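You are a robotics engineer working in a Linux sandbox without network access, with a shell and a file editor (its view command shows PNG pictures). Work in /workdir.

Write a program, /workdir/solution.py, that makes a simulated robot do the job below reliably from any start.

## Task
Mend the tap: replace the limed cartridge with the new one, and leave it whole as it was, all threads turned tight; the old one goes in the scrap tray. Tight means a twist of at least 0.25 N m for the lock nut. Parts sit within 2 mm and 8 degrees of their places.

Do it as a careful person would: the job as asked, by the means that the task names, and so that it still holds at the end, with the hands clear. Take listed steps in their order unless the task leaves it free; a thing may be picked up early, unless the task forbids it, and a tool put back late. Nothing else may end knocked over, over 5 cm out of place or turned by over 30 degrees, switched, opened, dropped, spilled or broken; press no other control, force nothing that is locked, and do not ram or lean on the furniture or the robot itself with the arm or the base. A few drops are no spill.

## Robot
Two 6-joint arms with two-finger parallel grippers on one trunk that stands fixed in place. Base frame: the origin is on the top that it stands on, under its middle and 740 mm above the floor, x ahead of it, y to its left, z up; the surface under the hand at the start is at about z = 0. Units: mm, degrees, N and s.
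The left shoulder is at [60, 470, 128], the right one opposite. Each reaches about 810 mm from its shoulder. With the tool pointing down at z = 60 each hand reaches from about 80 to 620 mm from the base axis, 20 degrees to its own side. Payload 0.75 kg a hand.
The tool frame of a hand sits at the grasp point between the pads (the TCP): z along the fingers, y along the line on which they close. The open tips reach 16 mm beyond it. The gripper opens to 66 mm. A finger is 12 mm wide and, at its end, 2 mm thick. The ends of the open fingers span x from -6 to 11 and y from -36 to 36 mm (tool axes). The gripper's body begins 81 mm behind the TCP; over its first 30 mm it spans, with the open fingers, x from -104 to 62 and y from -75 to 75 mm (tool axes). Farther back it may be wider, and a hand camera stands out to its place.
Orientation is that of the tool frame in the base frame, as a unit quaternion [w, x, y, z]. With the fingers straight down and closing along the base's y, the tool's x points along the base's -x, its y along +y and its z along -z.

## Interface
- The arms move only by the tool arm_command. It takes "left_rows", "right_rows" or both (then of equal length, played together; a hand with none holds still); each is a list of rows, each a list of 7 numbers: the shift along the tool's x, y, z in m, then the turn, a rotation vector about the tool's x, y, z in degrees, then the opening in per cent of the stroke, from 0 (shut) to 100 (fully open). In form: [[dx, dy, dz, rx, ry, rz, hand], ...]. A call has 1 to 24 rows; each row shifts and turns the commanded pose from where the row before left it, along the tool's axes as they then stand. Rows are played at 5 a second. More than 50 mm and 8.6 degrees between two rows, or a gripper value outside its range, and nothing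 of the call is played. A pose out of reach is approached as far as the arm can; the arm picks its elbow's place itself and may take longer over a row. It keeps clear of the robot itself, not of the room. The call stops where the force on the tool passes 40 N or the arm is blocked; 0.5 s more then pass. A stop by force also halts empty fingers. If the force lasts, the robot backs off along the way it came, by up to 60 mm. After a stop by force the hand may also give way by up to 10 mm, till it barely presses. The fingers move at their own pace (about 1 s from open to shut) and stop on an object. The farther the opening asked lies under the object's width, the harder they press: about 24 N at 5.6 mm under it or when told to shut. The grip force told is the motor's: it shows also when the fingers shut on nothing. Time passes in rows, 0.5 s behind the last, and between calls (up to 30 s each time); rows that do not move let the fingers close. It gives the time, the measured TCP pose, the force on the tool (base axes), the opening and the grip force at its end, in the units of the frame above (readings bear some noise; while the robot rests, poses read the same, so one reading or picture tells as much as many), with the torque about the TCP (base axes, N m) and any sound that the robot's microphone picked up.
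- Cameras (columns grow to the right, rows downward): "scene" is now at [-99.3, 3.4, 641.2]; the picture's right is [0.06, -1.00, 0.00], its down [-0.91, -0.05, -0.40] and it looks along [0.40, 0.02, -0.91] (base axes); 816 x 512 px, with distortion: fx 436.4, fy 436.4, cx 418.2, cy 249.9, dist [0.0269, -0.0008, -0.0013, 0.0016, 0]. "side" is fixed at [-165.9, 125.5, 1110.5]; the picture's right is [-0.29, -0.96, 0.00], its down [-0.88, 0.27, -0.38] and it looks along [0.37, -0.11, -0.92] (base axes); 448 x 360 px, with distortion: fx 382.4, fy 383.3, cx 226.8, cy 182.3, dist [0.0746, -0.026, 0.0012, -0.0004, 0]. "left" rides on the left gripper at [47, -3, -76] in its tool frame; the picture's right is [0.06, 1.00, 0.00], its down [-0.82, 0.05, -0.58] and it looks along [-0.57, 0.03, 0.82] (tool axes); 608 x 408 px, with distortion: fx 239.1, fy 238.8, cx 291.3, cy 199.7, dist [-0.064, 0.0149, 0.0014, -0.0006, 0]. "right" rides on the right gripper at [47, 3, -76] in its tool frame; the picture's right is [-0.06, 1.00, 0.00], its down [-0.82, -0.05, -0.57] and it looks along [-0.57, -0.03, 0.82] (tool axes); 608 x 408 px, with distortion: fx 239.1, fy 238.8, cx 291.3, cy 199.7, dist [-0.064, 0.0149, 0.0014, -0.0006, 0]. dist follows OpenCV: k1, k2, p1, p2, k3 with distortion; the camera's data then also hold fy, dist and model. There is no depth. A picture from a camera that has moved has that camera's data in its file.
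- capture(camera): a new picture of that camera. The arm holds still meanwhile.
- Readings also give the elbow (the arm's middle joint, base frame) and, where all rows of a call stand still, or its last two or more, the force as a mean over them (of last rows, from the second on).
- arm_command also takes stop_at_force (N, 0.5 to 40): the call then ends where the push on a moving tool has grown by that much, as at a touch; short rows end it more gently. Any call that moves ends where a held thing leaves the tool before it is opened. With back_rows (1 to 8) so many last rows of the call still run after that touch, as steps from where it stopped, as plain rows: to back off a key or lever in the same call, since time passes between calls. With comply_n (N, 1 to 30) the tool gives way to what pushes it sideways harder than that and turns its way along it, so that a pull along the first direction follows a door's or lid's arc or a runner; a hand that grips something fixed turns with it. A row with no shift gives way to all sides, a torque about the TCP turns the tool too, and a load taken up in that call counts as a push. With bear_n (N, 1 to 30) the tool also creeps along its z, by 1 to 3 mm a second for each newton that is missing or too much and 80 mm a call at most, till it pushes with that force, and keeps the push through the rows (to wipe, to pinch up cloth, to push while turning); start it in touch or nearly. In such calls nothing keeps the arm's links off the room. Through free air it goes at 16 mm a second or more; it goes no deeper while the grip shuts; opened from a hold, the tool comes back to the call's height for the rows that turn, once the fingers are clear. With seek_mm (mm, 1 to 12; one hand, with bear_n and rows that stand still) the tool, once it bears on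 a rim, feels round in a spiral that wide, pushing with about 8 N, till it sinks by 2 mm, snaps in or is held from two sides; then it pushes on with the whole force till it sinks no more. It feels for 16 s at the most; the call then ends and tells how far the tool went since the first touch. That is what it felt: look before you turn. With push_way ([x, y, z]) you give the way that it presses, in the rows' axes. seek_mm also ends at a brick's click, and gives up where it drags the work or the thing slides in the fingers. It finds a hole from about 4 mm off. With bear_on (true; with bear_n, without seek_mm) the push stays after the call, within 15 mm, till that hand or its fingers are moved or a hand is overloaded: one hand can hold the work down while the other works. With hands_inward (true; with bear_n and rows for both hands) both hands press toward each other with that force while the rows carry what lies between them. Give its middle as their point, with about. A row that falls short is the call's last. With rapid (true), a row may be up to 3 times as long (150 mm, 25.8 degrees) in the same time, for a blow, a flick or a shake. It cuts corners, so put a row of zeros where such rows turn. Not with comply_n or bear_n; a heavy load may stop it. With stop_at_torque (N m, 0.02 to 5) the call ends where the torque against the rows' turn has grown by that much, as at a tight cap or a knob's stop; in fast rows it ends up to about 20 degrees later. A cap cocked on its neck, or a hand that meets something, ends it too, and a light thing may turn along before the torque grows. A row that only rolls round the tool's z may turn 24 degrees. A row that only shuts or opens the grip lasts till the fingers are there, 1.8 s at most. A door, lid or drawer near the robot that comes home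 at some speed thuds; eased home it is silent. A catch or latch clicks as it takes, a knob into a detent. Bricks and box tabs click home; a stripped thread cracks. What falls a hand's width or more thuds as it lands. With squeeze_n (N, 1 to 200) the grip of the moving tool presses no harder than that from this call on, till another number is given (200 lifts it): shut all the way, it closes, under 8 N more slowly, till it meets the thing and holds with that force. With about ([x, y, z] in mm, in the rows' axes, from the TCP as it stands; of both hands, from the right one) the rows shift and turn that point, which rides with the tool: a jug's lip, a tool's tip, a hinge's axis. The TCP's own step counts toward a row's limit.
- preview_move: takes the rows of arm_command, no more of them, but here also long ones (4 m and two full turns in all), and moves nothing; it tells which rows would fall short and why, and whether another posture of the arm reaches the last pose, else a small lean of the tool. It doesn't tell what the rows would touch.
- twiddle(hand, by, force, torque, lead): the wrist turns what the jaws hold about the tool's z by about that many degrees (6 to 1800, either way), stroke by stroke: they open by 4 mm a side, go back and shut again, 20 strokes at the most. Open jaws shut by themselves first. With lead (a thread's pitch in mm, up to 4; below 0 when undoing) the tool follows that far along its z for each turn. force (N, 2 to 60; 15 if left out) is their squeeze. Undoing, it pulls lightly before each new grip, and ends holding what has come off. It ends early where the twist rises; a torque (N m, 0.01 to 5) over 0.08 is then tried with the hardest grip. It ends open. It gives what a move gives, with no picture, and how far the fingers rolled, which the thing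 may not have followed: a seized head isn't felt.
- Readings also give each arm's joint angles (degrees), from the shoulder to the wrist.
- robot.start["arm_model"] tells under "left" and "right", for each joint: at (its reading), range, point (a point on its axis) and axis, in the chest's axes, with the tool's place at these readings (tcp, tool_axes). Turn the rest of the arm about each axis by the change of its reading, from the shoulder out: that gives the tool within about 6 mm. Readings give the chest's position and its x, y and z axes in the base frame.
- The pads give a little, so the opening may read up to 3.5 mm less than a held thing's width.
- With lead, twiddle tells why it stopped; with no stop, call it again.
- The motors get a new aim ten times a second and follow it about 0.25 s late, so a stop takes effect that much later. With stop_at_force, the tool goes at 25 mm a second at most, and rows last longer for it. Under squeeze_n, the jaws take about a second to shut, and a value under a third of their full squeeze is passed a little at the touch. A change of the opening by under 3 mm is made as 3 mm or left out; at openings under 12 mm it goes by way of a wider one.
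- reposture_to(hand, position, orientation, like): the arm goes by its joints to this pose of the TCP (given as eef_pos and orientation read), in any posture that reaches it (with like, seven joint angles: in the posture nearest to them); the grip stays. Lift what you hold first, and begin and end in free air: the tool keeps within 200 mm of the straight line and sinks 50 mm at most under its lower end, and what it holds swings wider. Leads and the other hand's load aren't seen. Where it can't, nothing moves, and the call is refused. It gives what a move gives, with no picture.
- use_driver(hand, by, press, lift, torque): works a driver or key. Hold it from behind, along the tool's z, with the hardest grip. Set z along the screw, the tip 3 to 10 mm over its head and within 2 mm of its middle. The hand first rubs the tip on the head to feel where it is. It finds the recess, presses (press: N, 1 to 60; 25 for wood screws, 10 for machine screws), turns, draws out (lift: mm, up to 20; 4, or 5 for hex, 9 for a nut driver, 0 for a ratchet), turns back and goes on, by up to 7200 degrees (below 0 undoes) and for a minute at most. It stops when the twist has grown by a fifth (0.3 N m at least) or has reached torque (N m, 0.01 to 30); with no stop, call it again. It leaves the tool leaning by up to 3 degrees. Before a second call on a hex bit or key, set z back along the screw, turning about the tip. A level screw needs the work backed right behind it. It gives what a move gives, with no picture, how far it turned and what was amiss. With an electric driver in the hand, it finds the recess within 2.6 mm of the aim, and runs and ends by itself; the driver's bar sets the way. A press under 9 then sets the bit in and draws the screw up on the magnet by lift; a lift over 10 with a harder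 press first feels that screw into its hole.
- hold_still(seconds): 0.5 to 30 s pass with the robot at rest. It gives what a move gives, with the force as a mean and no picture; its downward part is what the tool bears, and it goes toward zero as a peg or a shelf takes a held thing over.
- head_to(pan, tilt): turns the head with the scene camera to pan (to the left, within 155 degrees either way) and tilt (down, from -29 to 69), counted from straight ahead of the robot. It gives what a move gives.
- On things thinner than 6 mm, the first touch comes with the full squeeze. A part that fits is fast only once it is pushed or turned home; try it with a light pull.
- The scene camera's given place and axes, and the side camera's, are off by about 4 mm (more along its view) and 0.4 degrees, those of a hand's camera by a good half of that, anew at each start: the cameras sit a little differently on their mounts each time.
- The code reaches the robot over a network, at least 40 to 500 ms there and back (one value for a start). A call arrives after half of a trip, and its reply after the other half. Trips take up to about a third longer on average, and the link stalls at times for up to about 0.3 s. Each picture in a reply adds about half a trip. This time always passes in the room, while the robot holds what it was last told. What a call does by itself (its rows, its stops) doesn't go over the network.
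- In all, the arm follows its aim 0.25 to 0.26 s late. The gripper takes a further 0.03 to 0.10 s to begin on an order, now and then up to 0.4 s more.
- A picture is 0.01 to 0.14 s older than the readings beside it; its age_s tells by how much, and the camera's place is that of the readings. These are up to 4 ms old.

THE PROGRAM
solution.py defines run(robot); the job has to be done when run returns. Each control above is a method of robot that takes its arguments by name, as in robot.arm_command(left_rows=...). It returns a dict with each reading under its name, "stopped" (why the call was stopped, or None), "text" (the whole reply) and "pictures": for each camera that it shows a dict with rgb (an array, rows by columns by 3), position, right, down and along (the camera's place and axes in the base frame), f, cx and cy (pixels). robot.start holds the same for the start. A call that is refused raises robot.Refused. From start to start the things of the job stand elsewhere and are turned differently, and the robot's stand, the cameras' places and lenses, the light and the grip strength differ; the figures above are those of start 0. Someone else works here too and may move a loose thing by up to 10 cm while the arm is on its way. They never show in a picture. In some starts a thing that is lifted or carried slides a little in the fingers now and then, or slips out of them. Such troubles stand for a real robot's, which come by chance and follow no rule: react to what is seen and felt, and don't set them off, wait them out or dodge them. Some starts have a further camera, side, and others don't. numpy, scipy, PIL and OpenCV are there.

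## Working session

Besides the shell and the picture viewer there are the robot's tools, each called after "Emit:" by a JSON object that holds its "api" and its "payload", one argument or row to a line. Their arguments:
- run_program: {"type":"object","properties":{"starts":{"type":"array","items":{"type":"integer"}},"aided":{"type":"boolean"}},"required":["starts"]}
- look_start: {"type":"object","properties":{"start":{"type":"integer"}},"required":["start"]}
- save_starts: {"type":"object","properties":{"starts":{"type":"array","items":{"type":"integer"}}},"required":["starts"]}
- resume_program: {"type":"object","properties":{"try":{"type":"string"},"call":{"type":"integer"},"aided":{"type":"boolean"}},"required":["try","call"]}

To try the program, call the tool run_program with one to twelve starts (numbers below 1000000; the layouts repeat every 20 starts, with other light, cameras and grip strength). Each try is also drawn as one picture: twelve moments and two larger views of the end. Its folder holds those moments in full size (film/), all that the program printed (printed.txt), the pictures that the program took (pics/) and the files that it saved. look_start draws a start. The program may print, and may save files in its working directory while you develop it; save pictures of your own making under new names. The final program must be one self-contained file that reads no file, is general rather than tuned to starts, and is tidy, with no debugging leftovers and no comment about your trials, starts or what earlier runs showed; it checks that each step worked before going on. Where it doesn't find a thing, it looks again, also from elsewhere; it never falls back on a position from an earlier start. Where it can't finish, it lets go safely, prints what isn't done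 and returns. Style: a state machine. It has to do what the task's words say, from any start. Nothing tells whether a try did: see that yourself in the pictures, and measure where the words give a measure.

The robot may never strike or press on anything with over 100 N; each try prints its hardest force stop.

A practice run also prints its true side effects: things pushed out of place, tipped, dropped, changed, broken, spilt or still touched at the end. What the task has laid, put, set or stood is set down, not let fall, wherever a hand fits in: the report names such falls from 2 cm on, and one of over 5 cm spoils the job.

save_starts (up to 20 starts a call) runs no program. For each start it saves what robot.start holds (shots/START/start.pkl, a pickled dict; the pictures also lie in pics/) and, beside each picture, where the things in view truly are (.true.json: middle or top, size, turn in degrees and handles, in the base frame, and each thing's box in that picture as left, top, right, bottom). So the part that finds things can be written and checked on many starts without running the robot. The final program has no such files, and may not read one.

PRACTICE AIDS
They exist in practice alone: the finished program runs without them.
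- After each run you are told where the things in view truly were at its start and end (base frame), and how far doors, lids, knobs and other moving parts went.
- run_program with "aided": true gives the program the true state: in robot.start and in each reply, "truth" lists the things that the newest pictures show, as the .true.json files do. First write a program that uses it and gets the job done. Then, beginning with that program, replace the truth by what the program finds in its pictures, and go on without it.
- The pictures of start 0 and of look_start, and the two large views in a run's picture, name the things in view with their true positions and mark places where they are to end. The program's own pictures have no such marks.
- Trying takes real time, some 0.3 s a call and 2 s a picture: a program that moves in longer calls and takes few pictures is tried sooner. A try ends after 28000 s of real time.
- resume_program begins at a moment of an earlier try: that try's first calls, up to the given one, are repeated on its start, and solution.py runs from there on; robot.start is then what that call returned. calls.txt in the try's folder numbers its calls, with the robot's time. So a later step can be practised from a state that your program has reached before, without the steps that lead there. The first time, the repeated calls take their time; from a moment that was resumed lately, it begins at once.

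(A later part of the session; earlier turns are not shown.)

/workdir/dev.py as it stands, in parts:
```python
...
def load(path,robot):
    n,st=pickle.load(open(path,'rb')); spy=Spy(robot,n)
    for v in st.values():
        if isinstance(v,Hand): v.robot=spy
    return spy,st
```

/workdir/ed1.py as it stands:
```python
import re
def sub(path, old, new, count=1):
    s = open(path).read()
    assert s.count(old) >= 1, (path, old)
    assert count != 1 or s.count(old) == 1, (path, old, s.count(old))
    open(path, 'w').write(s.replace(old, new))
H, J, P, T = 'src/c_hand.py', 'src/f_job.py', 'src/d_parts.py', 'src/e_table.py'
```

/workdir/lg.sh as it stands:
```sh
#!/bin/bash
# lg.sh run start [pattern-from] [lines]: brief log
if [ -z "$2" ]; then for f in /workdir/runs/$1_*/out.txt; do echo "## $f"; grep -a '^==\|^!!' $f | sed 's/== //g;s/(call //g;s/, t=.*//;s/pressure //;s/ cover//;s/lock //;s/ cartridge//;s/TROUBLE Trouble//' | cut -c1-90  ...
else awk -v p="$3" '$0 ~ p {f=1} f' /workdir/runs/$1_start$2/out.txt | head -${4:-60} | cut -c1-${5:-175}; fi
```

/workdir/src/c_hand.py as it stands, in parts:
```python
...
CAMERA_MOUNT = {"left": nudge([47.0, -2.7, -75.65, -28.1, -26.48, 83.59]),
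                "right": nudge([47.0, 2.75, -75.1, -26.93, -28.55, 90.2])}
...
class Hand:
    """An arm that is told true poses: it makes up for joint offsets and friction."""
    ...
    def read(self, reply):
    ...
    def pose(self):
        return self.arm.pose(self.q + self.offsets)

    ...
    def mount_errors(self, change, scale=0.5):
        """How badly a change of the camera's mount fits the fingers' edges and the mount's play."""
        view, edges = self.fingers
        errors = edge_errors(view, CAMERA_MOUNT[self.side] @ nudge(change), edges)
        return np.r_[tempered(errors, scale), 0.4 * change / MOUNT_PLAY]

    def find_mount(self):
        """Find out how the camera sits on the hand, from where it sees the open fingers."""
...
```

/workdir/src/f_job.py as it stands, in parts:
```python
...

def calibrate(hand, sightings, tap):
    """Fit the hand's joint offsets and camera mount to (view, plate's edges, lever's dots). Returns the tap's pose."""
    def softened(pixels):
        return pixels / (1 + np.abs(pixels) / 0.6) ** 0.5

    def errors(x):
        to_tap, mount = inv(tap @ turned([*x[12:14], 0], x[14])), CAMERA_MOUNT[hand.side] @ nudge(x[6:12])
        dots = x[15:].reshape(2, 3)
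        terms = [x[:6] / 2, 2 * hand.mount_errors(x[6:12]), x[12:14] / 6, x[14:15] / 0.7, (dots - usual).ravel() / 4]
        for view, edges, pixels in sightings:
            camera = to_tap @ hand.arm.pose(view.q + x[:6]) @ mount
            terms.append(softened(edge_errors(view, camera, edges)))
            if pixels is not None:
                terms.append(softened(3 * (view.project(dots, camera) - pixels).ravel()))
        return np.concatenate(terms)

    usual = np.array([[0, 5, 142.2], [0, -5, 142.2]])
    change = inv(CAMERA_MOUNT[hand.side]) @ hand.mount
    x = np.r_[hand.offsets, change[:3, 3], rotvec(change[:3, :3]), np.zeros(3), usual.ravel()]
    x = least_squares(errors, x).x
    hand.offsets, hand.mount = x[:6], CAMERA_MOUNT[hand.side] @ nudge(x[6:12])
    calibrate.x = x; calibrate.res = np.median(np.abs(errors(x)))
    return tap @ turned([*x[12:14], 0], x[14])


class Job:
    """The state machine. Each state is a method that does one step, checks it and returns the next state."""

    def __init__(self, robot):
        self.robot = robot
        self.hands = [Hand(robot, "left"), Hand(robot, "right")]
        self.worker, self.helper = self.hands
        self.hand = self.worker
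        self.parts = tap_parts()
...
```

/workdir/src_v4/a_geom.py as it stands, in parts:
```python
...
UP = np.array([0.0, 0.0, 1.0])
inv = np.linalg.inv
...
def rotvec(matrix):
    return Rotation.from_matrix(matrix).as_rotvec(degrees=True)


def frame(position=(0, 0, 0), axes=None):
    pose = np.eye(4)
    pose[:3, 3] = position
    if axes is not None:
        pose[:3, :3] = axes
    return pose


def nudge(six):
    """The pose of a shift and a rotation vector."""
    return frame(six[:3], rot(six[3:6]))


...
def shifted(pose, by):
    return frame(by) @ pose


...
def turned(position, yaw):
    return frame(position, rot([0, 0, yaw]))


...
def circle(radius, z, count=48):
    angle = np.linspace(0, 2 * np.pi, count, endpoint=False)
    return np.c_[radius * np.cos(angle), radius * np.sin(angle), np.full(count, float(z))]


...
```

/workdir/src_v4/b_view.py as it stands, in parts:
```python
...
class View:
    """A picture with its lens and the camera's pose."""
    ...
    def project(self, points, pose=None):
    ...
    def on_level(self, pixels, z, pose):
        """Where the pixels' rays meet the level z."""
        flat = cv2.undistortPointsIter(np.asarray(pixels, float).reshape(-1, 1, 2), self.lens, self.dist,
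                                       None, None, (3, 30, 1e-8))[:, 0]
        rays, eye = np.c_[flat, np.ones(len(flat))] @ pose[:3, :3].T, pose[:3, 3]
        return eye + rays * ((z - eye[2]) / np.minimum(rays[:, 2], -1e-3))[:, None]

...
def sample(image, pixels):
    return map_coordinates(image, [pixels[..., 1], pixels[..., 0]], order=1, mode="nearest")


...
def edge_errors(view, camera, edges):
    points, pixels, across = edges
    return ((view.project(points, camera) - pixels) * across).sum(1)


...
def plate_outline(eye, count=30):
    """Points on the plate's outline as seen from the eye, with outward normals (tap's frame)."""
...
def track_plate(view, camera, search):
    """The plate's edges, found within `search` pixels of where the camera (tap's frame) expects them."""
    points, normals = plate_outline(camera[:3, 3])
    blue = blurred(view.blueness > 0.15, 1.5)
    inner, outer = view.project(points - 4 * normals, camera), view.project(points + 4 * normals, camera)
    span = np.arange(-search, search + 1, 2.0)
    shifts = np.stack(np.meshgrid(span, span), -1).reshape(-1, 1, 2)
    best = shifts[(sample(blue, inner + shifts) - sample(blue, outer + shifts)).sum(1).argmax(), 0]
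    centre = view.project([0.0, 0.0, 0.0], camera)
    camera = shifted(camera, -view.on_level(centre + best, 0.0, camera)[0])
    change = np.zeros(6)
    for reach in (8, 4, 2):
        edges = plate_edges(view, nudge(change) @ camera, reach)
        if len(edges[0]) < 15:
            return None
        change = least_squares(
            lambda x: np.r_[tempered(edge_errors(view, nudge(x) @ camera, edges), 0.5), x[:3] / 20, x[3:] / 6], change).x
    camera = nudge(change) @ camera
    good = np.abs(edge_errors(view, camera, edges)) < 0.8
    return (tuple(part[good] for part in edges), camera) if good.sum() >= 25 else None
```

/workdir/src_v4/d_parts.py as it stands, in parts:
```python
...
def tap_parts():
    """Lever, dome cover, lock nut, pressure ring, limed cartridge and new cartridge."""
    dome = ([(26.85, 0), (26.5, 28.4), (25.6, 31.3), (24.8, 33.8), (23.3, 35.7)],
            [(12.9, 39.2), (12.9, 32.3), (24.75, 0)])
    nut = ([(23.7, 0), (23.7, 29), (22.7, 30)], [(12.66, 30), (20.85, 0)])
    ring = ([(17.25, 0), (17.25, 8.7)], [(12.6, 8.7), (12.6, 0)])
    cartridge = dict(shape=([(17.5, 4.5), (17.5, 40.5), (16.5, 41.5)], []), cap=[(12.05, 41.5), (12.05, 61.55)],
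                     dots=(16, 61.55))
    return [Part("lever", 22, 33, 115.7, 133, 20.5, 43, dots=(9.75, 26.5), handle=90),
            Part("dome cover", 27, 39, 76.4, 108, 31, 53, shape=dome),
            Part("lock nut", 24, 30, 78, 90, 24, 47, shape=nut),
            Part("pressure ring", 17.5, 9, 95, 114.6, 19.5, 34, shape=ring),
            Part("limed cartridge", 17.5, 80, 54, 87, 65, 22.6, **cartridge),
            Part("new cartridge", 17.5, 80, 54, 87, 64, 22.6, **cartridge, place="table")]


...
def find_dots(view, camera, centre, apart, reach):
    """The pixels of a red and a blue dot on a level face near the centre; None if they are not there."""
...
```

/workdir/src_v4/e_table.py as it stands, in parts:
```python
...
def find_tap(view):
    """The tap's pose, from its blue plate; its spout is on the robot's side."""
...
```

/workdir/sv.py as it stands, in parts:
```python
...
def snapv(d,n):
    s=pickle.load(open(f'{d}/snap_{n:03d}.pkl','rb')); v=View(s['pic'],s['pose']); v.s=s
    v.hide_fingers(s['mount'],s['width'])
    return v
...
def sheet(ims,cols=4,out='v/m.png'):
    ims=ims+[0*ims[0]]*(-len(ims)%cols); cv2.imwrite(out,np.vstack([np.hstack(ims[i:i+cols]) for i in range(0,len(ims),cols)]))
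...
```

View /workdir/v/m.png

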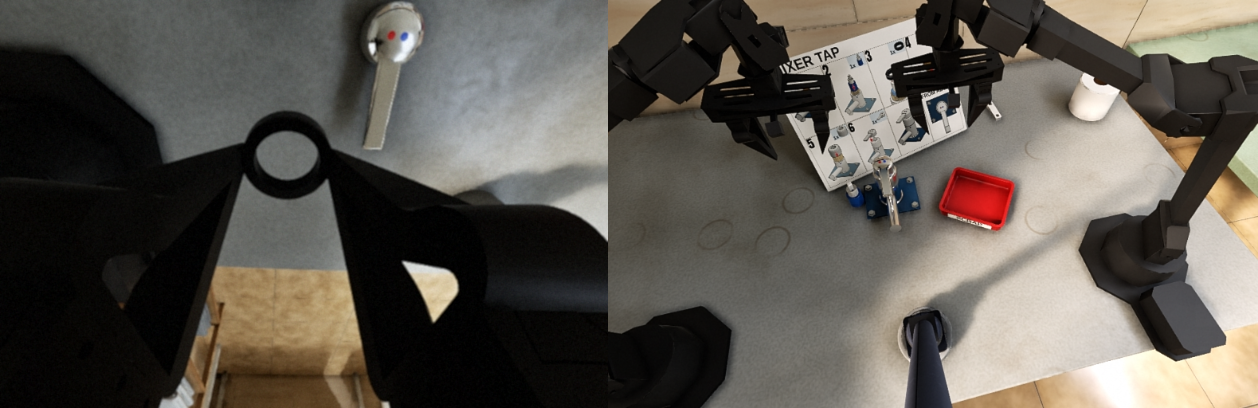

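```bash
cd /workdir && grep -a 'calibrate' runs/046_start11/out.txt | sed 's/  */ /g'; echo; grep -a 'calibrate' runs/044_start11/out.txt | sed 's/  */ /g'; for f in runs/04[2346]_*/out.txt; do echo -n "$(basename $(dirname $f)) $(grep -a -c calibrate $f) $(grep -a calibrate $f | tail -1 | sed 's/.*res=//'); "; done
cat > t31.py <<'EOF'
from sv import *
import types,sys
d=sys.argv[1]; s=int(d.split('start')[1])
st=pickle.load(open(f'shots/{s}/start.pkl','rb'))
class R: start=st
h=Hand(R,'left'); tap0=find_tap(View(st['pictures']['scene']))
fs=sorted(glob.glob(d+'/snap_*.pkl')); ss=[(int(f[-7:-4]),pickle.load(open(f,'rb'))) for f in fs[:9]]
ss=[(n,x) for n,x in ss if x['side']=='left' and n<19]
n,x=ss[0]; v=snapv(d,n); h.grip=lambda o:None; h.look=lambda: v; h.find_mount()
tap,sightings,ims=tap0,[],[]
for n,x in ss[1:]:
    v=snapv(d,n); v.q=x['q']; v.pose=h.arm.pose(v.q+h.offsets)@h.mount
    cam0=inv(tap)@v.pose
    tr=track_plate(v,cam0,24 if len(sightings)>1 else 44)
    im=(255*(np.clip(v.rgb,0,255)/255)**.75).astype(np.uint8)[:,:,::-1].copy(); im=cv2.resize(im,None,fx=2,fy=2)
    for p in v.project(plate_outline(cam0[:3,3])[0],cam0): cv2.circle(im,tuple((2*p).round().astype(int)),1,(0,0,255),-1)
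    if tr is not None:
        dots=find_dots(v,tr[1],142*UP,9.75,10); sightings.append((v,tr[0],dots)); tap=calibrate(h,sightings,tap0)
        for p in tr[0][1]: cv2.circle(im,tuple((2*p).round().astype(int)),1,(0,255,0),-1)
        if dots is not None:
            for p in dots: cv2.circle(im,tuple((2*p).round().astype(int)),5,(0,255,255),1)
        print(n,len(tr[0][0]),dots is not None,tap[:3,3],h.offsets,round(calibrate.res,3),calibrate.x[15:])
    c=(2*v.project([0,0,50.],cam0)).astype(int); c=np.clip(c,200,[1016,616]); ims.append(im[c[1]-200:c[1]+200,c[0]-200:c[0]+200])
sheet(ims,3)
EOF
echo; python3 t31.py runs/046_start11
```

```text
 calibrate [345. 7.4 0.][0. 0.] y-0.5 off=[0.81 0.96 1.43 0.13 1.65 1.44] mount=[ 1.73 0.11 2.12 -0.26 0.24 -0.14] res=0.062
 calibrate [338.1 13. 0.][0. 0.] y-0.1 off=[ 0.41 1.25 0.05 -1.95 2.06 0.55] mount=[ 1.6 0.04 2.14 -0.31 0.32 -0.13] res=0.292
 calibrate [342.2 5.8 0.][0. 0.] y-0.4 off=[-2.13 4.97 -7.26 2.18 4.53 -0.9 ] mount=[ 1.33 0.03 2.15 -0.32 0.49 -0.1 ] res=0.393
 calibrate [332.9 17.9 0.][0. 0.] y0.2 off=[ 0.91 4.9 -9.28 -1.95 7.6 1.38] mount=[ 0.95 1.03 2.2 0.45 0.7 -0.04] res=0.764
 calibrate [334.4 10.6 0.][0. 0.] y0.5 off=[ 1.34 4.42 -7.87 -2.23 5.89 1.99] mount=[ 0.9 0.96 2.22 0.4 0.73 -0.04] res=0.667

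 calibrate [341. 9.1 0.][0. 0.] y-0.3 off=[-0.67 0.16 0.08 -0.06 0.01 0.24] mount=[ 1.73 0.11 2.1 -0.27 0.24 -0.13] res=0.098
 calibrate [339.9 15.3 0.][0. 0.] y-0.5 off=[ 0.16 1.13 -1.91 -1.73 1.84 0.22] mount=[ 1.7 0.16 2.09 -0.23 0.26 -0.13] res=0.181
 calibrate [333.7 18.1 0.][0. 0.] y-0.0 off=[ 0.46 0.7 -1.21 -1.57 2.12 0.7 ] mount=[ 1.28 0.24 2.1 -0.17 0.53 -0.08] res=0.376
 calibrate [333.1 17.5 0.][0. 0.] y0.1 off=[ 0.74 0.64 -1.12 -1.9 2.09 1.07] mount=[ 1.4 0.29 2.07 -0.14 0.45 -0.1 ] res=0.323
 calibrate [334.8 20.5 0.][0. 0.] y-0.3 off=[ 0.49 0.68 -1.24 -2.02 2.37 0.32] mount=[ 1.46 0.42 2.06 -0.04 0.41 -0.1 ] res=0.285
 calibrate [329.6 19.9 0.][0. 0.] y0.4 off=[ 1.02 0.64 -1.15 -2.01 2.62 1.49] mount=[ 1.36 0.45 2.06 -0.02 0.48 -0.09] res=0.282
042_start0 6 0.196; 042_start12 6 0.211; 042_start2 6 0.186; 042_start5 6 0.190; 042_start7 6 0.225; 042_start9 6 0.200; 043_start5 0 ; 044_start1 6 0.167; 044_start10 6 0.262; 044_start11 6 0.282; 044_start13 6 0.196; 044_start14 6 0.320; 044_start17 6 0.201; 044_start20 6 0.225; 044_start3 6 0.189; 044_start35 6 0.280; 044_start4 6 0.273; 044_start6 6 0.219; 044_start8 6 0.228; 046_start1 6 0.174; 046_start11 5 0.667; 046_start12 6 0.179; 046_start13 6 0.189; 046_start2 6 0.197; 046_start3 6 0.202; 046_start4 6 0.271; 046_start5 6 0.245; 046_start6 6 0.234; 046_start7 6 0.249; 046_start8 6 0.266; 046_start9 6 0.203; 
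7 35 False [345.04   7.4    0.  ] [0.81 0.96 1.43 0.13 1.65 1.44] 0.062 [  0.    5.  142.2   0.   -5.  142.2]
11 46 True [338.07  13.03   0.  ] [ 0.41  1.25  0.05 -1.95  2.06  0.55] 0.292 [ -1.79  10.65 140.96  -2.39   0.33 140.69]
13 50 True [342.23   5.79   0.  ] [-2.13  4.97 -7.26  2.18  4.53 -0.9 ] 0.393 [  4.17  15.96 140.47   3.5    5.08 140.67]
15 79 False [332.89  17.89   0.  ] [ 0.91  4.9  -9.28 -1.95  7.6   1.38] 0.764 [ -3.31   2.91 139.38  -3.86  -8.13 139.25]
17 70 True [334.41  10.59   0.  ] [ 1.34  4.42 -7.87 -2.23  5.89  1.99] 0.667 [ -4.94   4.38 136.12  -5.35  -6.27 135.82]
```

View /workdir/v/m.png

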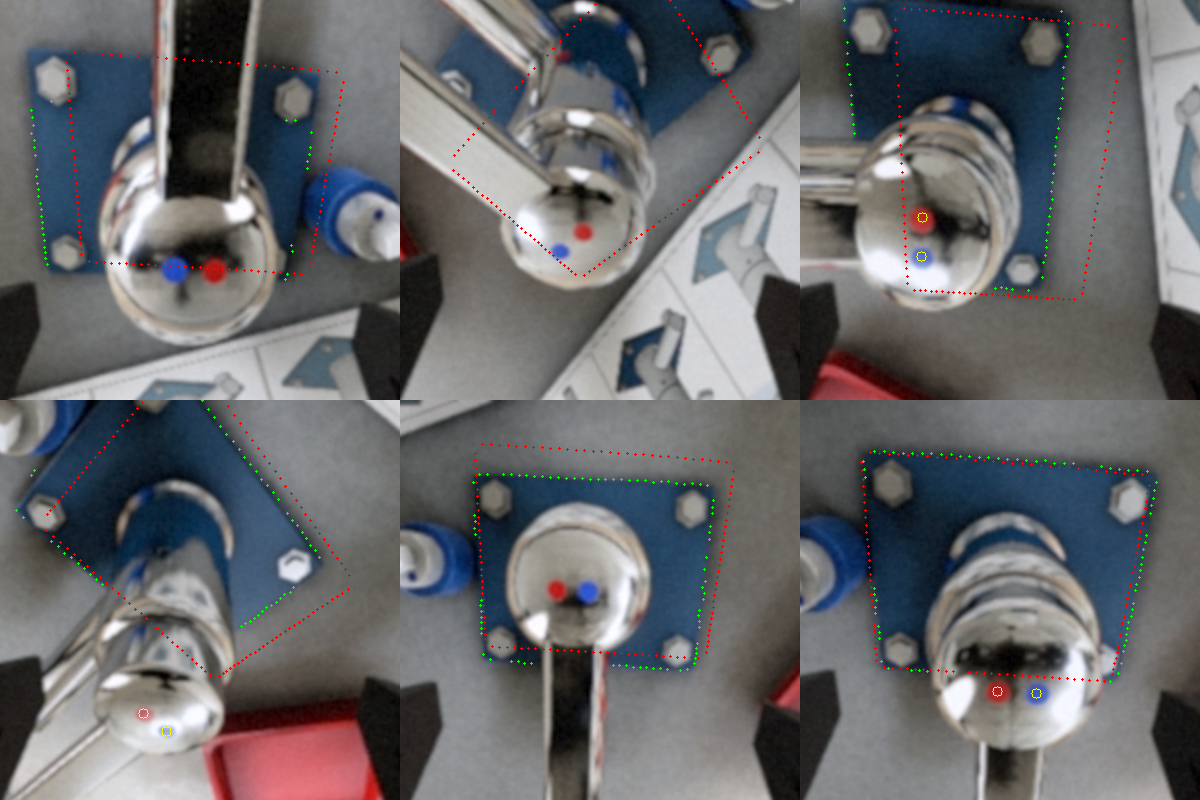

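```bash
cd /workdir && cat > t32.py <<'EOF'
from sv import *
ims=[]
for d,n in (('runs/046_start11',7),('runs/046_start11',9),('runs/044_start14',7),('runs/044_start35',7)):
    v=snapv(d,n); b=np.clip(v.blueness*400+60,0,255).astype(np.uint8); c=cv2.applyColorMap(b,cv2.COLORMAP_JET)
    c[(np.abs(v.blueness-0.1)<0.012)]=255
    ims.append(cv2.resize(c[0:260,150:450],None,fx=1.5,fy=1.5))
sheet(ims,4)
v=snapv('runs/046_start11',7); 
print(v.rgb[100,205:245:2].round().astype(int).T); print(v.blueness[100,205:245:2])
EOF
python3 t32.py
```

```text
Traceback (most recent call last):
  File "/workdir/t32.py", line 4, in <module>
    v=snapv(d,n); b=np.clip(v.blueness*400+60,0,255).astype(np.uint8); c=cv2.applyColorMap(b,cv2.COLORMAP_JET)
  File "/workdir/sv.py", line 11, in snapv
    s=pickle.load(open(f'{d}/snap_{n:03d}.pkl','rb')); v=View(s['pic'],s['pose']); v.s=s
                  ~~~~^^^^^^^^^^^^^^^^^^^^^^^^^^^^^^
FileNotFoundError: [Errno 2] No such file or directory: 'runs/044_start14/snap_007.pkl'
```

View /workdir/v/m.png

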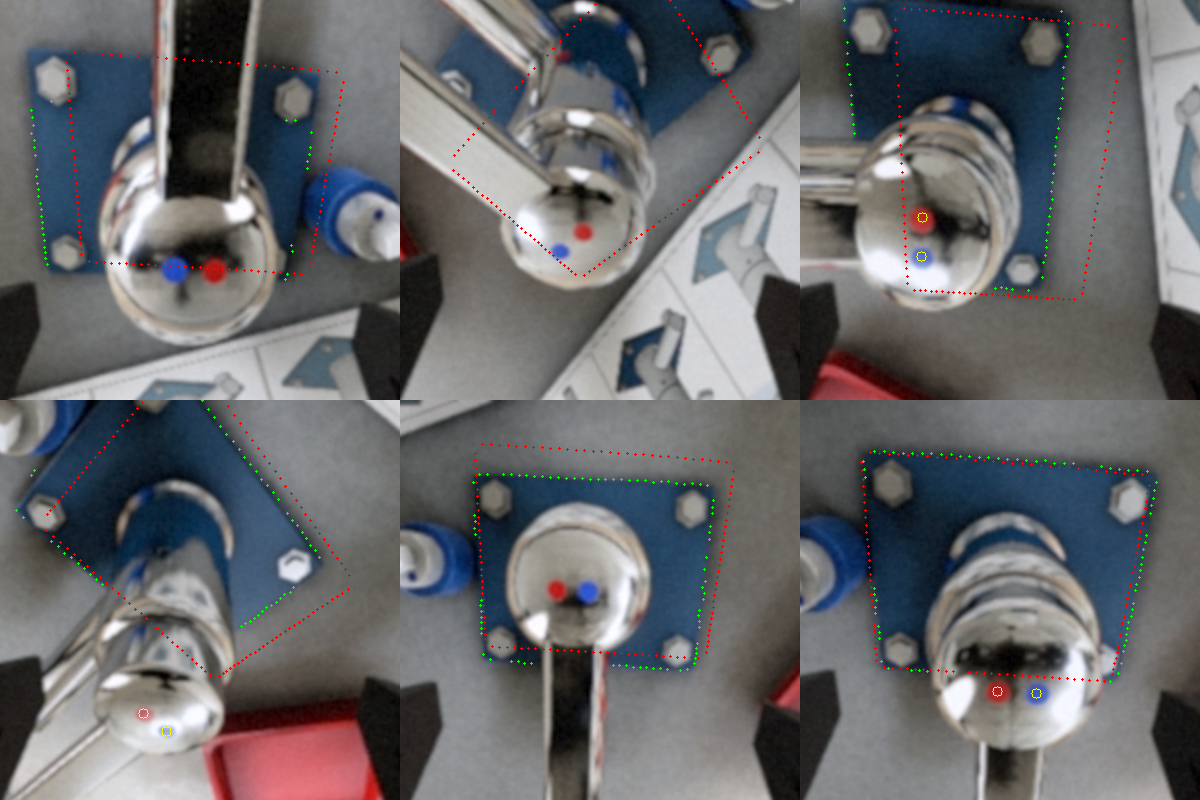

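```bash
cd /workdir && sed -i "s/('runs\/044_start14',7),('runs\/044_start35',7)/('runs\/044_start14',6),('runs\/044_start35',7)/; s/v.rgb\[100,205:245:2\]/v.rgb[60:100:2,245]/; s/v.blueness\[100,205:245:2\]/v.blueness[60:100:2,245]/" t32.py && python3 t32.py
```

```text
[[ 23  24  22  16  16  13  19  34  81 120 151 145  97  72 108 130 151 180 177 165]
 [ 44  42  41  37  34  31  31  43  82 116 146 140  95  54  56  69 109 159 166 157]
 [ 68  68  64  59  56  53  50  55  87 119 144 144 103  63  59  64  99 145 154 148]]
[ 0.41  0.39  0.4   0.45  0.43  0.46  0.35  0.19  0.03 -0.   -0.02 -0.    0.03 -0.06 -0.26 -0.31 -0.19 -0.1  -0.06 -0.05]
```

View /workdir/v/m.png

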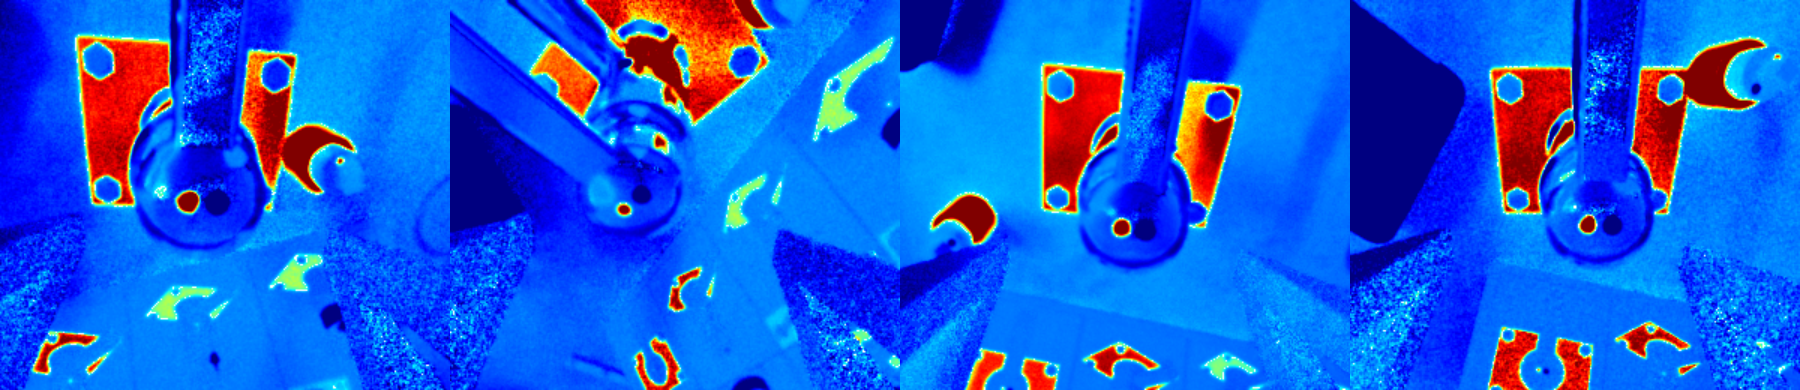

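```bash
cd /workdir && cat > e3.py <<'EOF'
from ed1 import *
V='src/b_view.py'
sub(V, '''    inner, outer = view.project(points - 4 * normals, camera), view.project(points + 4 * normals, camera)
    span = np.arange(-search, search + 1, 2.0)
    shifts = np.stack(np.meshgrid(span, span), -1).reshape(-1, 1, 2)
    best = shifts[(sample(blue, inner + shifts) - sample(blue, outer + shifts)).sum(1).argmax(), 0]
    centre = view.project([0.0, 0.0, 0.0], camera)
    camera = shifted(camera, -view.on_level(centre + best, 0.0, camera)[0])
''', '''    span = np.arange(-search, search + 1, 2.0)
    shifts = np.stack(np.meshgrid(span, span), -1).reshape(-1, 1, 2)
    best = -np.inf, camera
    for yaw in (-6, -3, 0, 3, 6):
        trial = turned((0, 0, 0), yaw) @ camera
        scores = sum(weight * sample(blue, view.project(points + out * normals, trial) + shifts).sum(1)
                     for out, weight in ((-3, 1.0), (3, -1.0), (12, -0.5)))
        if scores.max() > best[0]:
            centre = view.project([0.0, 0.0, 0.0], trial) + shifts[scores.argmax(), 0]
            best = scores.max(), shifted(trial, -view.on_level(centre, 0.0, trial)[0])
    camera = best[1]
''')
s=open(J).read()
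a=s.index('def calibrate('); b=s.index('class Job:')
s=s[:a]+'''def calibrate(hand, sightings, tap):
    """Fit the hand's joint offsets and camera mount to (view, plate's edges, lever's dots).

    Returns the worst view's error in pixels, the offsets, the mount and the tap's pose.
    """
    def softened(pixels):
        return pixels / (1 + np.abs(pixels) / 0.6) ** 0.5

    def fitted(x):
        return x[:6], CAMERA_MOUNT[hand.side] @ nudge(x[6:12]), tap @ turned([*x[12:14], 0], x[14])

    def cameras(x):
        offsets, mount, pose = fitted(x)
        return [inv(pose) @ hand.arm.pose(view.q + offsets) @ mount for view, _, _ in sightings]

    def errors(x):
        dots = x[15:].reshape(2, 3)
        terms = [x[:6] / 2, 2 * hand.mount_errors(x[6:12]), x[12:14] / 6, x[14:15] / 0.7, (dots - usual).ravel() / 4]
        for camera, (view, edges, pixels) in zip(cameras(x), sightings):
            terms.append(softened(edge_errors(view, camera, edges)))
            if pixels is not None:
                terms.append(softened(3 * (view.project(dots, camera) - pixels).ravel()))
        return np.concatenate(terms)

    usual = np.array([[0, 5, 142.2], [0, -5, 142.2]])
    change = inv(CAMERA_MOUNT[hand.side]) @ hand.mount
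    x = least_squares(errors, np.r_[np.zeros(6), change[:3, 3], rotvec(change[:3, :3]), np.zeros(3), usual.ravel()]).x
    worst = max(np.abs(edge_errors(view, camera, edges)).mean() for camera, (view, edges, _) in zip(cameras(x), sightings))
    return worst, *fitted(x)


'''+s[b:]
open(J,'w').write(s)
EOF
python3 e3.py; cat > t31.py <<'EOF'
from sv import *
import types,sys,time
from multiprocessing import Pool
def one(d):
    s=int(d.split('start')[1])
    st=pickle.load(open(f'shots/{s}/start.pkl','rb'))
    class R: start=st
    h=Hand(R,'left'); tap0=find_tap(View(st['pictures']['scene']))
    if tap0 is None: return d+' no tap'
    fs=sorted(glob.glob(d+'/snap_*.pkl')); ss=[(int(f[-7:-4]),pickle.load(open(f,'rb'))) for f in fs[:9]]
    ss=[(n,x) for n,x in ss if x['side']=='left' and n<19]
    n,x=ss[0]; v=snapv(d,n); h.grip=lambda o:None; h.look=lambda: v; h.find_mount()
    tap,sightings,out=tap0,[],[]; t=time.process_time()
    for n,x in ss[1:]:
        v=snapv(d,n); v.q=x['q']; v.pose=h.arm.pose(v.q+h.offsets)@h.mount
        tr=track_plate(v,inv(tap)@v.pose,24 if len(sightings)>1 else 44)
        if tr is not None:
            dots=find_dots(v,tr[1],142*UP,9.75,10); sightings.append((v,tr[0],dots)); worst,h.offsets,h.mount,tap=calibrate(h,sightings,tap0)
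            out.append(f"{len(tr[0][0])}{'d' if dots is not None else ''}")
        else: out.append('--')
    return f"{d[5:]} {' '.join(out)} worst {worst:.2f} off {h.offsets.round(1)} t={time.process_time()-t:.0f}"
if __name__=='__main__':
    ds=[d for p in sys.argv[1:] for d in sorted(glob.glob(f'runs/{p}*'))]
    for r in Pool(os.cpu_count()).map(one,ds): print(r)
EOF
nproc; OMP_NUM_THREADS=1 python3 t31.py 042 044 046 | sed 's/  */ /g'
```

```text
2
042_start0 77 62d 54d 72d 97d 86d worst 0.30 off [ 0. -0.4 0.2 -1.1 1. 3.2] t=3
042_start12 82 58d 69d 69d 100 91d worst 0.48 off [ 0.1 0.3 -0.2 -0.9 1.4 -1.2] t=2
042_start2 76d 56d 58d 74d 96 91d worst 0.35 off [-0.2 -0.3 0.3 -0.3 -0.2 0.4] t=3
042_start5 81d 52d 65d 58d 103d 96d worst 0.47 off [ 0.1 0.3 -0.4 -1.3 1.5 1.9] t=2
042_start7 75 52d 53d 59d 98d 82d worst 0.74 off [ 0.3 -0.5 0.4 0.6 -1. -2.4] t=3
042_start9 80 68d 66d 73d 99 94d worst 0.43 off [-0.1 -0.1 -0.2 1.5 0.4 -3.4] t=3
044_start1 86d 67d 69d 64d 104d 93d worst 0.36 off [-1.2 -0.6 0.3 3.7 -0.8 -0.9] t=3
044_start10 73d 46d 46d 52d 91d 69d worst 0.53 off [-1.8 -0.3 0.3 3.6 2.9 1.7] t=3
044_start11 57 35d 48d 56 79d 63d worst 1.20 off [ 1. 0.6 -1.1 -2. 2.6 1.4] t=3
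044_start13 82d 53d 58d 74d 103d 92d worst 0.38 off [-1.1 -0.4 0.4 0.8 0.4 1. ] t=3
044_start14 66d 41d 37d 52 85d 76d worst 0.57 off [-0.9 0.1 0.4 2.7 -2.4 1. ] t=3
044_start17 77d 56d 60d 73d 105d 94d worst 0.60 off [-1.7 0.1 -0.1 2. 1.2 -2.2] t=3
044_start20 59d 46d 44d 53 86d 78d worst 0.49 off [ 0.5 -0.2 0.1 -1.1 1.1 3.9] t=3
044_start3 67d 45d 34d 46 84d 83d worst 0.52 off [-0.3 -0.5 0.5 0.9 -1. 2. ] t=2
044_start35 59d 57d 58d 62d 82d 71d worst 0.50 off [ 0.6 -0.4 0.7 0.2 -2.4 -3.1] t=3
044_start4 41 43d 40d 56d 80d 73 worst 2.85 off [ 1.2 0. 0.4 -3.9 -1.1 -2.6] t=2
044_start6 63d 45d 33d 54 80d 72d worst 0.52 off [ 1.5 0.6 -0.3 -3.4 -1.3 -1.1] t=2
044_start8 82 46d 48d 60d 96d 84d worst 0.55 off [-0.2 -0.6 0.9 -0.1 -0.1 0.4] t=3
046_start1 84d 62d 69d 63d 104d 93d worst 0.36 off [-1.1 -0.4 0.1 3.7 -0.7 -0.8] t=3
046_start11 64 -- 46d 54d 78 70d worst 3.61 off [ 1.7 4.8 -8.4 -2.7 6.4 2.3] t=2
046_start12 83 55d 69d 67d 100 94d worst 0.41 off [ 0.1 0.1 0. -0.7 1.2 -1.2] t=3
046_start13 81 54d 60d 75d 98d 92d worst 0.36 off [-1. -0.5 0.5 0.8 0.5 1.1] t=2
046_start2 77d 61d 60d 73d 98 91d worst 0.59 off [-0.3 -0.3 0.4 -0.3 -0.3 0.2] t=3
046_start3 67d 44d 37d 46 83d 86d worst 0.58 off [-0.3 -0.5 0.4 0.9 -0.8 2. ] t=2
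046_start4 42 44d 41d 62d 82d 77 worst 2.80 off [ 0.9 0.1 0.2 -4. -1.4 -3.3] t=2
046_start5 80d 53d 61d 58d 103d 95d worst 0.60 off [ 0.2 0.2 -0.3 -1.6 1.5 2. ] t=2
046_start6 59d 40d 34d 51 81d 71d worst 0.38 off [ 1.6 0.7 -0.5 -3.4 -1.2 -1. ] t=2
046_start7 79 52d 56d 58d 98d 83d worst 0.69 off [ 0.3 -0.6 0.6 0.5 -1.1 -2.6] t=3
046_start8 82 51d 46 59d 98d 87d worst 0.71 off [-0.6 -0.5 0.8 0.1 -0.2 -0.1] t=2
046_start9 82 68d 69d 71 98 90d worst 0.45 off [ 0. -0.2 -0.1 1.4 0.5 -3.3] t=3
```

```bash
cd /workdir && cat > t33.py <<'EOF'
from sv import *
import sys
ims=[]
for d in sys.argv[1:]:
    d='runs/'+d; s=int(d.split('start')[1])
    st=pickle.load(open(f'shots/{s}/start.pkl','rb'))
    class R: start=st
    h=Hand(R,'left'); tap0=find_tap(View(st['pictures']['scene']))
    fs=sorted(glob.glob(d+'/snap_*.pkl')); ss=[(int(f[-7:-4]),pickle.load(open(f,'rb'))) for f in fs[:9]]
    ss=[(n,x) for n,x in ss if x['side']=='left' and n<19]
    n,x=ss[0]; v=snapv(d,n); h.grip=lambda o:None; h.look=lambda: v; h.find_mount()
    tap,sightings=tap0,[]
    for n,x in ss[1:]:
        v=snapv(d,n); v.q=x['q']; v.pose=h.arm.pose(v.q+h.offsets)@h.mount
        cam0=inv(tap)@v.pose
        tr=track_plate(v,cam0,24 if len(sightings)>1 else 44)
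        im=(255*(np.clip(v.rgb,0,255)/255)**.75).astype(np.uint8)[:,:,::-1].copy(); im=cv2.resize(im,None,fx=1.5,fy=1.5)
        if tr is not None:
            dots=find_dots(v,tr[1],142*UP,9.75,10); sightings.append((v,tr[0],dots)); w,h.offsets,h.mount,tap=calibrate(h,sightings,tap0)
            for p in v.project(plate_outline(tr[1][:3,3])[0],tr[1]): cv2.circle(im,tuple((1.5*p).round().astype(int)),1,(0,0,255),-1)
            for p in tr[0][1]: cv2.circle(im,tuple((1.5*p).round().astype(int)),1,(0,255,0),-1)
            if dots is not None:
                for p in dots: cv2.circle(im,tuple((1.5*p).round().astype(int)),5,(0,255,255),1)
            print(d,n,round(w,2),'age',x['pic'].get('age_s'),x['q'].round(1))
        c=(1.5*v.project([0,0,50.],cam0)).astype(int); c=np.clip(c,150,[762,462]); ims.append(im[c[1]-150:c[1]+150,c[0]-150:c[0]+150])
sheet(ims,6)
EOF
python3 t33.py 046_start11 046_start4 | sed 's/  */ /g'; ./lg.sh 046 11 '== survey' 24 150 | grep -a '^ \[' | sed 's/  */ /g'
```

```text
runs/046_start11 7 0.28 age 0.033 [ 58.6 49.4 17.4 0. 113.7 58.1]
runs/046_start11 11 1.15 age 0.031 [ 57.7 47.3 19.8 -0.2 108.9 -33.4]
runs/046_start11 13 1.7 age 0.026 [ 47.1 35.1 45.3 17.3 95.4 -86.3]
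runs/046_start11 15 2.84 age 0.039 [ 64.7 34.7 39.8 -6.9 100.5 -118.7]
runs/046_start11 17 3.61 age 0.044 [ 57.6 34.1 49. 2. 93.7 -122.7]
runs/046_start4 7 0.54 age 0.103 [ 58.1 39.1 36.8 -0.1 104.7 58.2]
runs/046_start4 9 2.74 age 0.08 [59.7 14.3 80.1 -3.2 70.8 19. ]
runs/046_start4 11 2.97 age 0.101 [ 56.5 37. 41.1 3.7 101.5 -29.1]
runs/046_start4 13 2.93 age 0.086 [ 45.1 33.8 49.7 19.4 96.6 -83.7]
runs/046_start4 15 2.85 age 0.097 [ 60.8 33.9 41.8 -1.1 102.2 -116.2]
runs/046_start4 17 2.8 age 0.1 [ 56.5 39.6 37.4 3.7 104.3 -118.9]
 [1] r19 [310.3 -472.5 287.6][-0.1 0.8] y44.7 F=[-1 0 -1] Mz=-0.07 w=65.9 
 [2] l1 opening=66 [259.3 129.3 298.2][-0.5 0.9] y-0.2 F=[ 0 -1 1] Mz=-0.03 w=65.9 
 [4] r1 opening=66 [310.5 -472.6 287.6][-0. 0.8] y44.7 F=[-2 2 -1] Mz=-0.09 w=65.9 
 [6] l9 [342.1 8.7 196.9][-0.2 0.3] y-0.4 F=[-4 4 -2] Mz=0.06 w=65.9 
 [8] l11 [310.3 43.2 185.][10.2 -10.1] y-45.3 F=[ 4 -7 1] Mz=0.04 w=65.9 
 [10] l10 [345. 6.1 189.1][0.1 -0.] y-90.3 F=[-5 7 -3] Mz=0.07 w=65.9 
 [12] l10 [376.1 48.1 184.9][-10.7 -10.6] y-135.3 F=[ 7 -7 3] Mz=0.07 w=65.9 
 [14] l11 [319.3 4.8 213.4][5.2 -0.2] y179.2 F=[-3 7 -3] Mz=0.05 w=65.9 
 [16] l3 [336.2 18.6 182.8][-0.1 -0.] y-179.8 F=[ 3 -6 0] Mz=0.08 w=65.9 
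```

View /workdir/v/m.png

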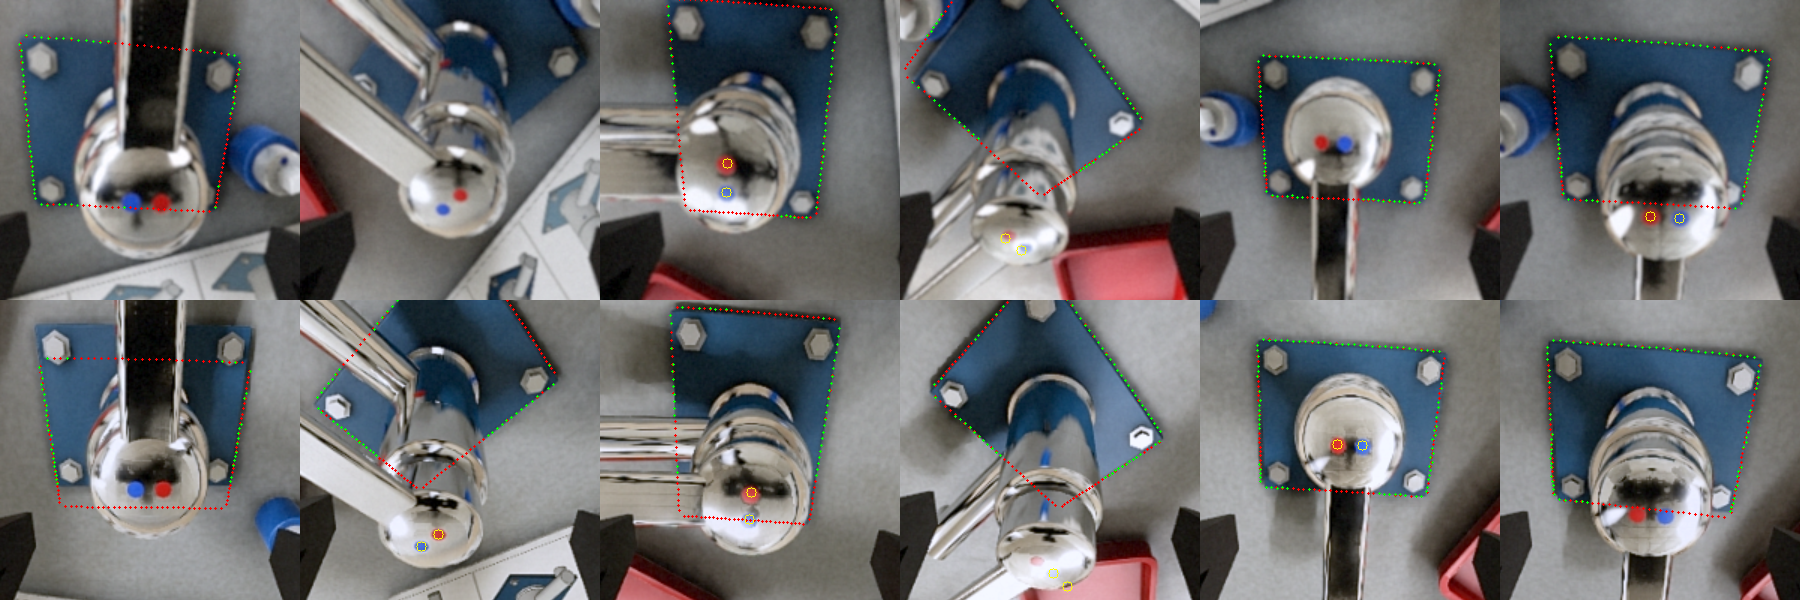

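```bash
cd /workdir && cat > t34.py <<'EOF'
from sv import *
import sys
for d in sys.argv[1:]:
    d='runs/'+d; s=int(d.split('start')[1])
    st=pickle.load(open(f'shots/{s}/start.pkl','rb'))
    class R: start=st
    h=Hand(R,'left'); tap0=find_tap(View(st['pictures']['scene']))
    fs=sorted(glob.glob(d+'/snap_*.pkl')); ss=[(int(f[-7:-4]),pickle.load(open(f,'rb'))) for f in fs[:9]]
    ss=[(n,x) for n,x in ss if x['side']=='left' and n<19]
    n,x=ss[0]; v=snapv(d,n); h.grip=lambda o:None; h.look=lambda: v; h.find_mount()
    tr=[t for t in x['truth'] if t['name']=='dome cover']
    true=frame([*tr[0]['centre'][:2],0]) if tr else tap0
    print(d,'tap0',tap0[:3,3].round(1),'true',true[:3,3])
    for n,x in ss[1:]:
        v=snapv(d,n); told=View(x['pic']).pose; model=h.arm.pose(x['q'])
        e=inv(model)@told@inv(CAMERA_MOUNT['left'])
        cam0=inv(true)@v.pose
        t=track_plate(v,cam0,44)
        if t is None: print(n,'--'); continue
        cam=t[1]; dots=find_dots(v,cam,142*UP,9.75,10); ed=t[0]
        def err(z):
            c=nudge(z)@cam; r=[edge_errors(v,c,ed)]
            if dots is not None: r.append(2*(v.project([[0,4.87,142.2],[0,-4.87,142.2]],c)-dots).ravel())
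            return np.concatenate(r)
        cam=nudge(least_squares(err,np.zeros(6),loss='soft_l1').x)@cam
        tool=true@cam@inv(h.mount)
        print(n,'q',x['q'].round(0),'told-model',e[:3,3].round(1),'| seen-model',(tool-model)[:3,3].round(1),rotvec(tool[:3,:3]@model[:3,:3].T).round(1),dots is not None)
EOF
python3 t34.py 046_start11 044_start11 044_start14 | sed 's/  */ /g'
```

```text
runs/046_start11 tap0 [341.7 8.9 0. ] true [338. 20. 0.]
7 q [ 59. 49. 17. 0. 114. 58.] told-model [-0.3 -0.4 0.6] | seen-model [ -1.3 11.9 -14.3] [4.2 0.9 1.2] False
9 q [60. 17. 74. -4. 71. 15.] told-model [-0.6 0. 0.5] | seen-model [ 6.4 6.5 -3.8] [-0.8 -0.4 -0.5] True
11 q [ 58. 47. 20. -0. 109. -33.] told-model [-0.2 0.5 0.5] | seen-model [ 1.8 6.7 -11.3] [4.7 1. 0.9] True
13 q [ 47. 35. 45. 17. 95. -86.] told-model [0.3 0.6 0.1] | seen-model [ 1.6 0.6 -9. ] [2.8 0.1 1.5] True
15 q [ 65. 35. 40. -7. 101. -119.] told-model [ 1. 0.3 -0.1] | seen-model [11.3 5. 1.8] [2. 0.8 0.7] False
17 q [ 58. 34. 49. 2. 94. -123.] told-model [0.7 0.1 0.1] | seen-model [ 5.2 3.8 -0.6] [ 2.7 -0.3 0.3] True
runs/044_start11 tap0 [341.7 8.9 0. ] true [338. 20. 0.]
7 q [ 59. 51. 14. -0. 115. 58.] told-model [-1. -0.6 -0.7] | seen-model [ 3.4 13.2 -1.8] [0.5 0.3 1.3] False
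9 q [62. 17. 77. -4. 72. 17.] told-model [-0.6 -0.1 0.1] | seen-model [3.5 4.9 0.9] [ 2.1 -0.8 0.9] True
11 q [ 58. 41. 35. 2. 103. -32.] told-model [-0.3 0.6 -0.3] | seen-model [4.6 4.5 2.7] [ 1.8 -0.3 0.4] True
13 q [ 47. 34. 50. 17. 94. -86.] told-model [ 0.2 0.4 -0. ] | seen-model [ 3.2 5.1 -1. ] [ 2.8 -0.2 -0.3] False
15 q [ 62. 33. 44. -3. 98. -120.] told-model [ 0.7 0.3 -0. ] | seen-model [26.8 24.4 -2.2] [-2.9 5.2 0.4] True
17 q [ 58. 38. 41. 2. 99. -122.] told-model [0.6 0.5 0.1] | seen-model [ 5.3 3.5 -0.2] [ 2.6 -0.3 0.4] True
runs/044_start14 tap0 [336.2 172.8 0. ] true [338. 170. 0.]
6 q [47. 10. 84. -0. 87. 47.] told-model [ 0.9 -0.7 0. ] | seen-model [-2. -5.5 -2.5] [-3.1 0.4 3.1] True
8 q [ 48. -9. 108. -3. 67. 0.] told-model [ 0.2 -0.8 -0. ] | seen-model [-6.4 -3.9 2.1] [-3.9 -0.6 3. ] True
10 q [ 47. 11. 84. -2. 87. -46.] told-model [-0.2 -0.9 -0. ] | seen-model [-4.7 -8.1 -0.5] [-1.5 -0.5 2.6] True
12 q [ 33. 12. 83. 13. 89. -106.] told-model [-0.6 -0.2 0.1] | seen-model [ 0.4 -9.8 2.4] [-2.5 0.1 3. ] False
14 q [ 52. 6. 86. -7. 87. -130.] told-model [-0.6 -0. -0.2] | seen-model [-4.9 -5.2 -4.1] [-4.5 1.2 2.1] True
16 q [ 47. 11. 83. -3. 88. -135.] told-model [-0.5 0.2 -0.2] | seen-model [-5.1 -5. -4. ] [-4.5 0.6 2.7] True
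```

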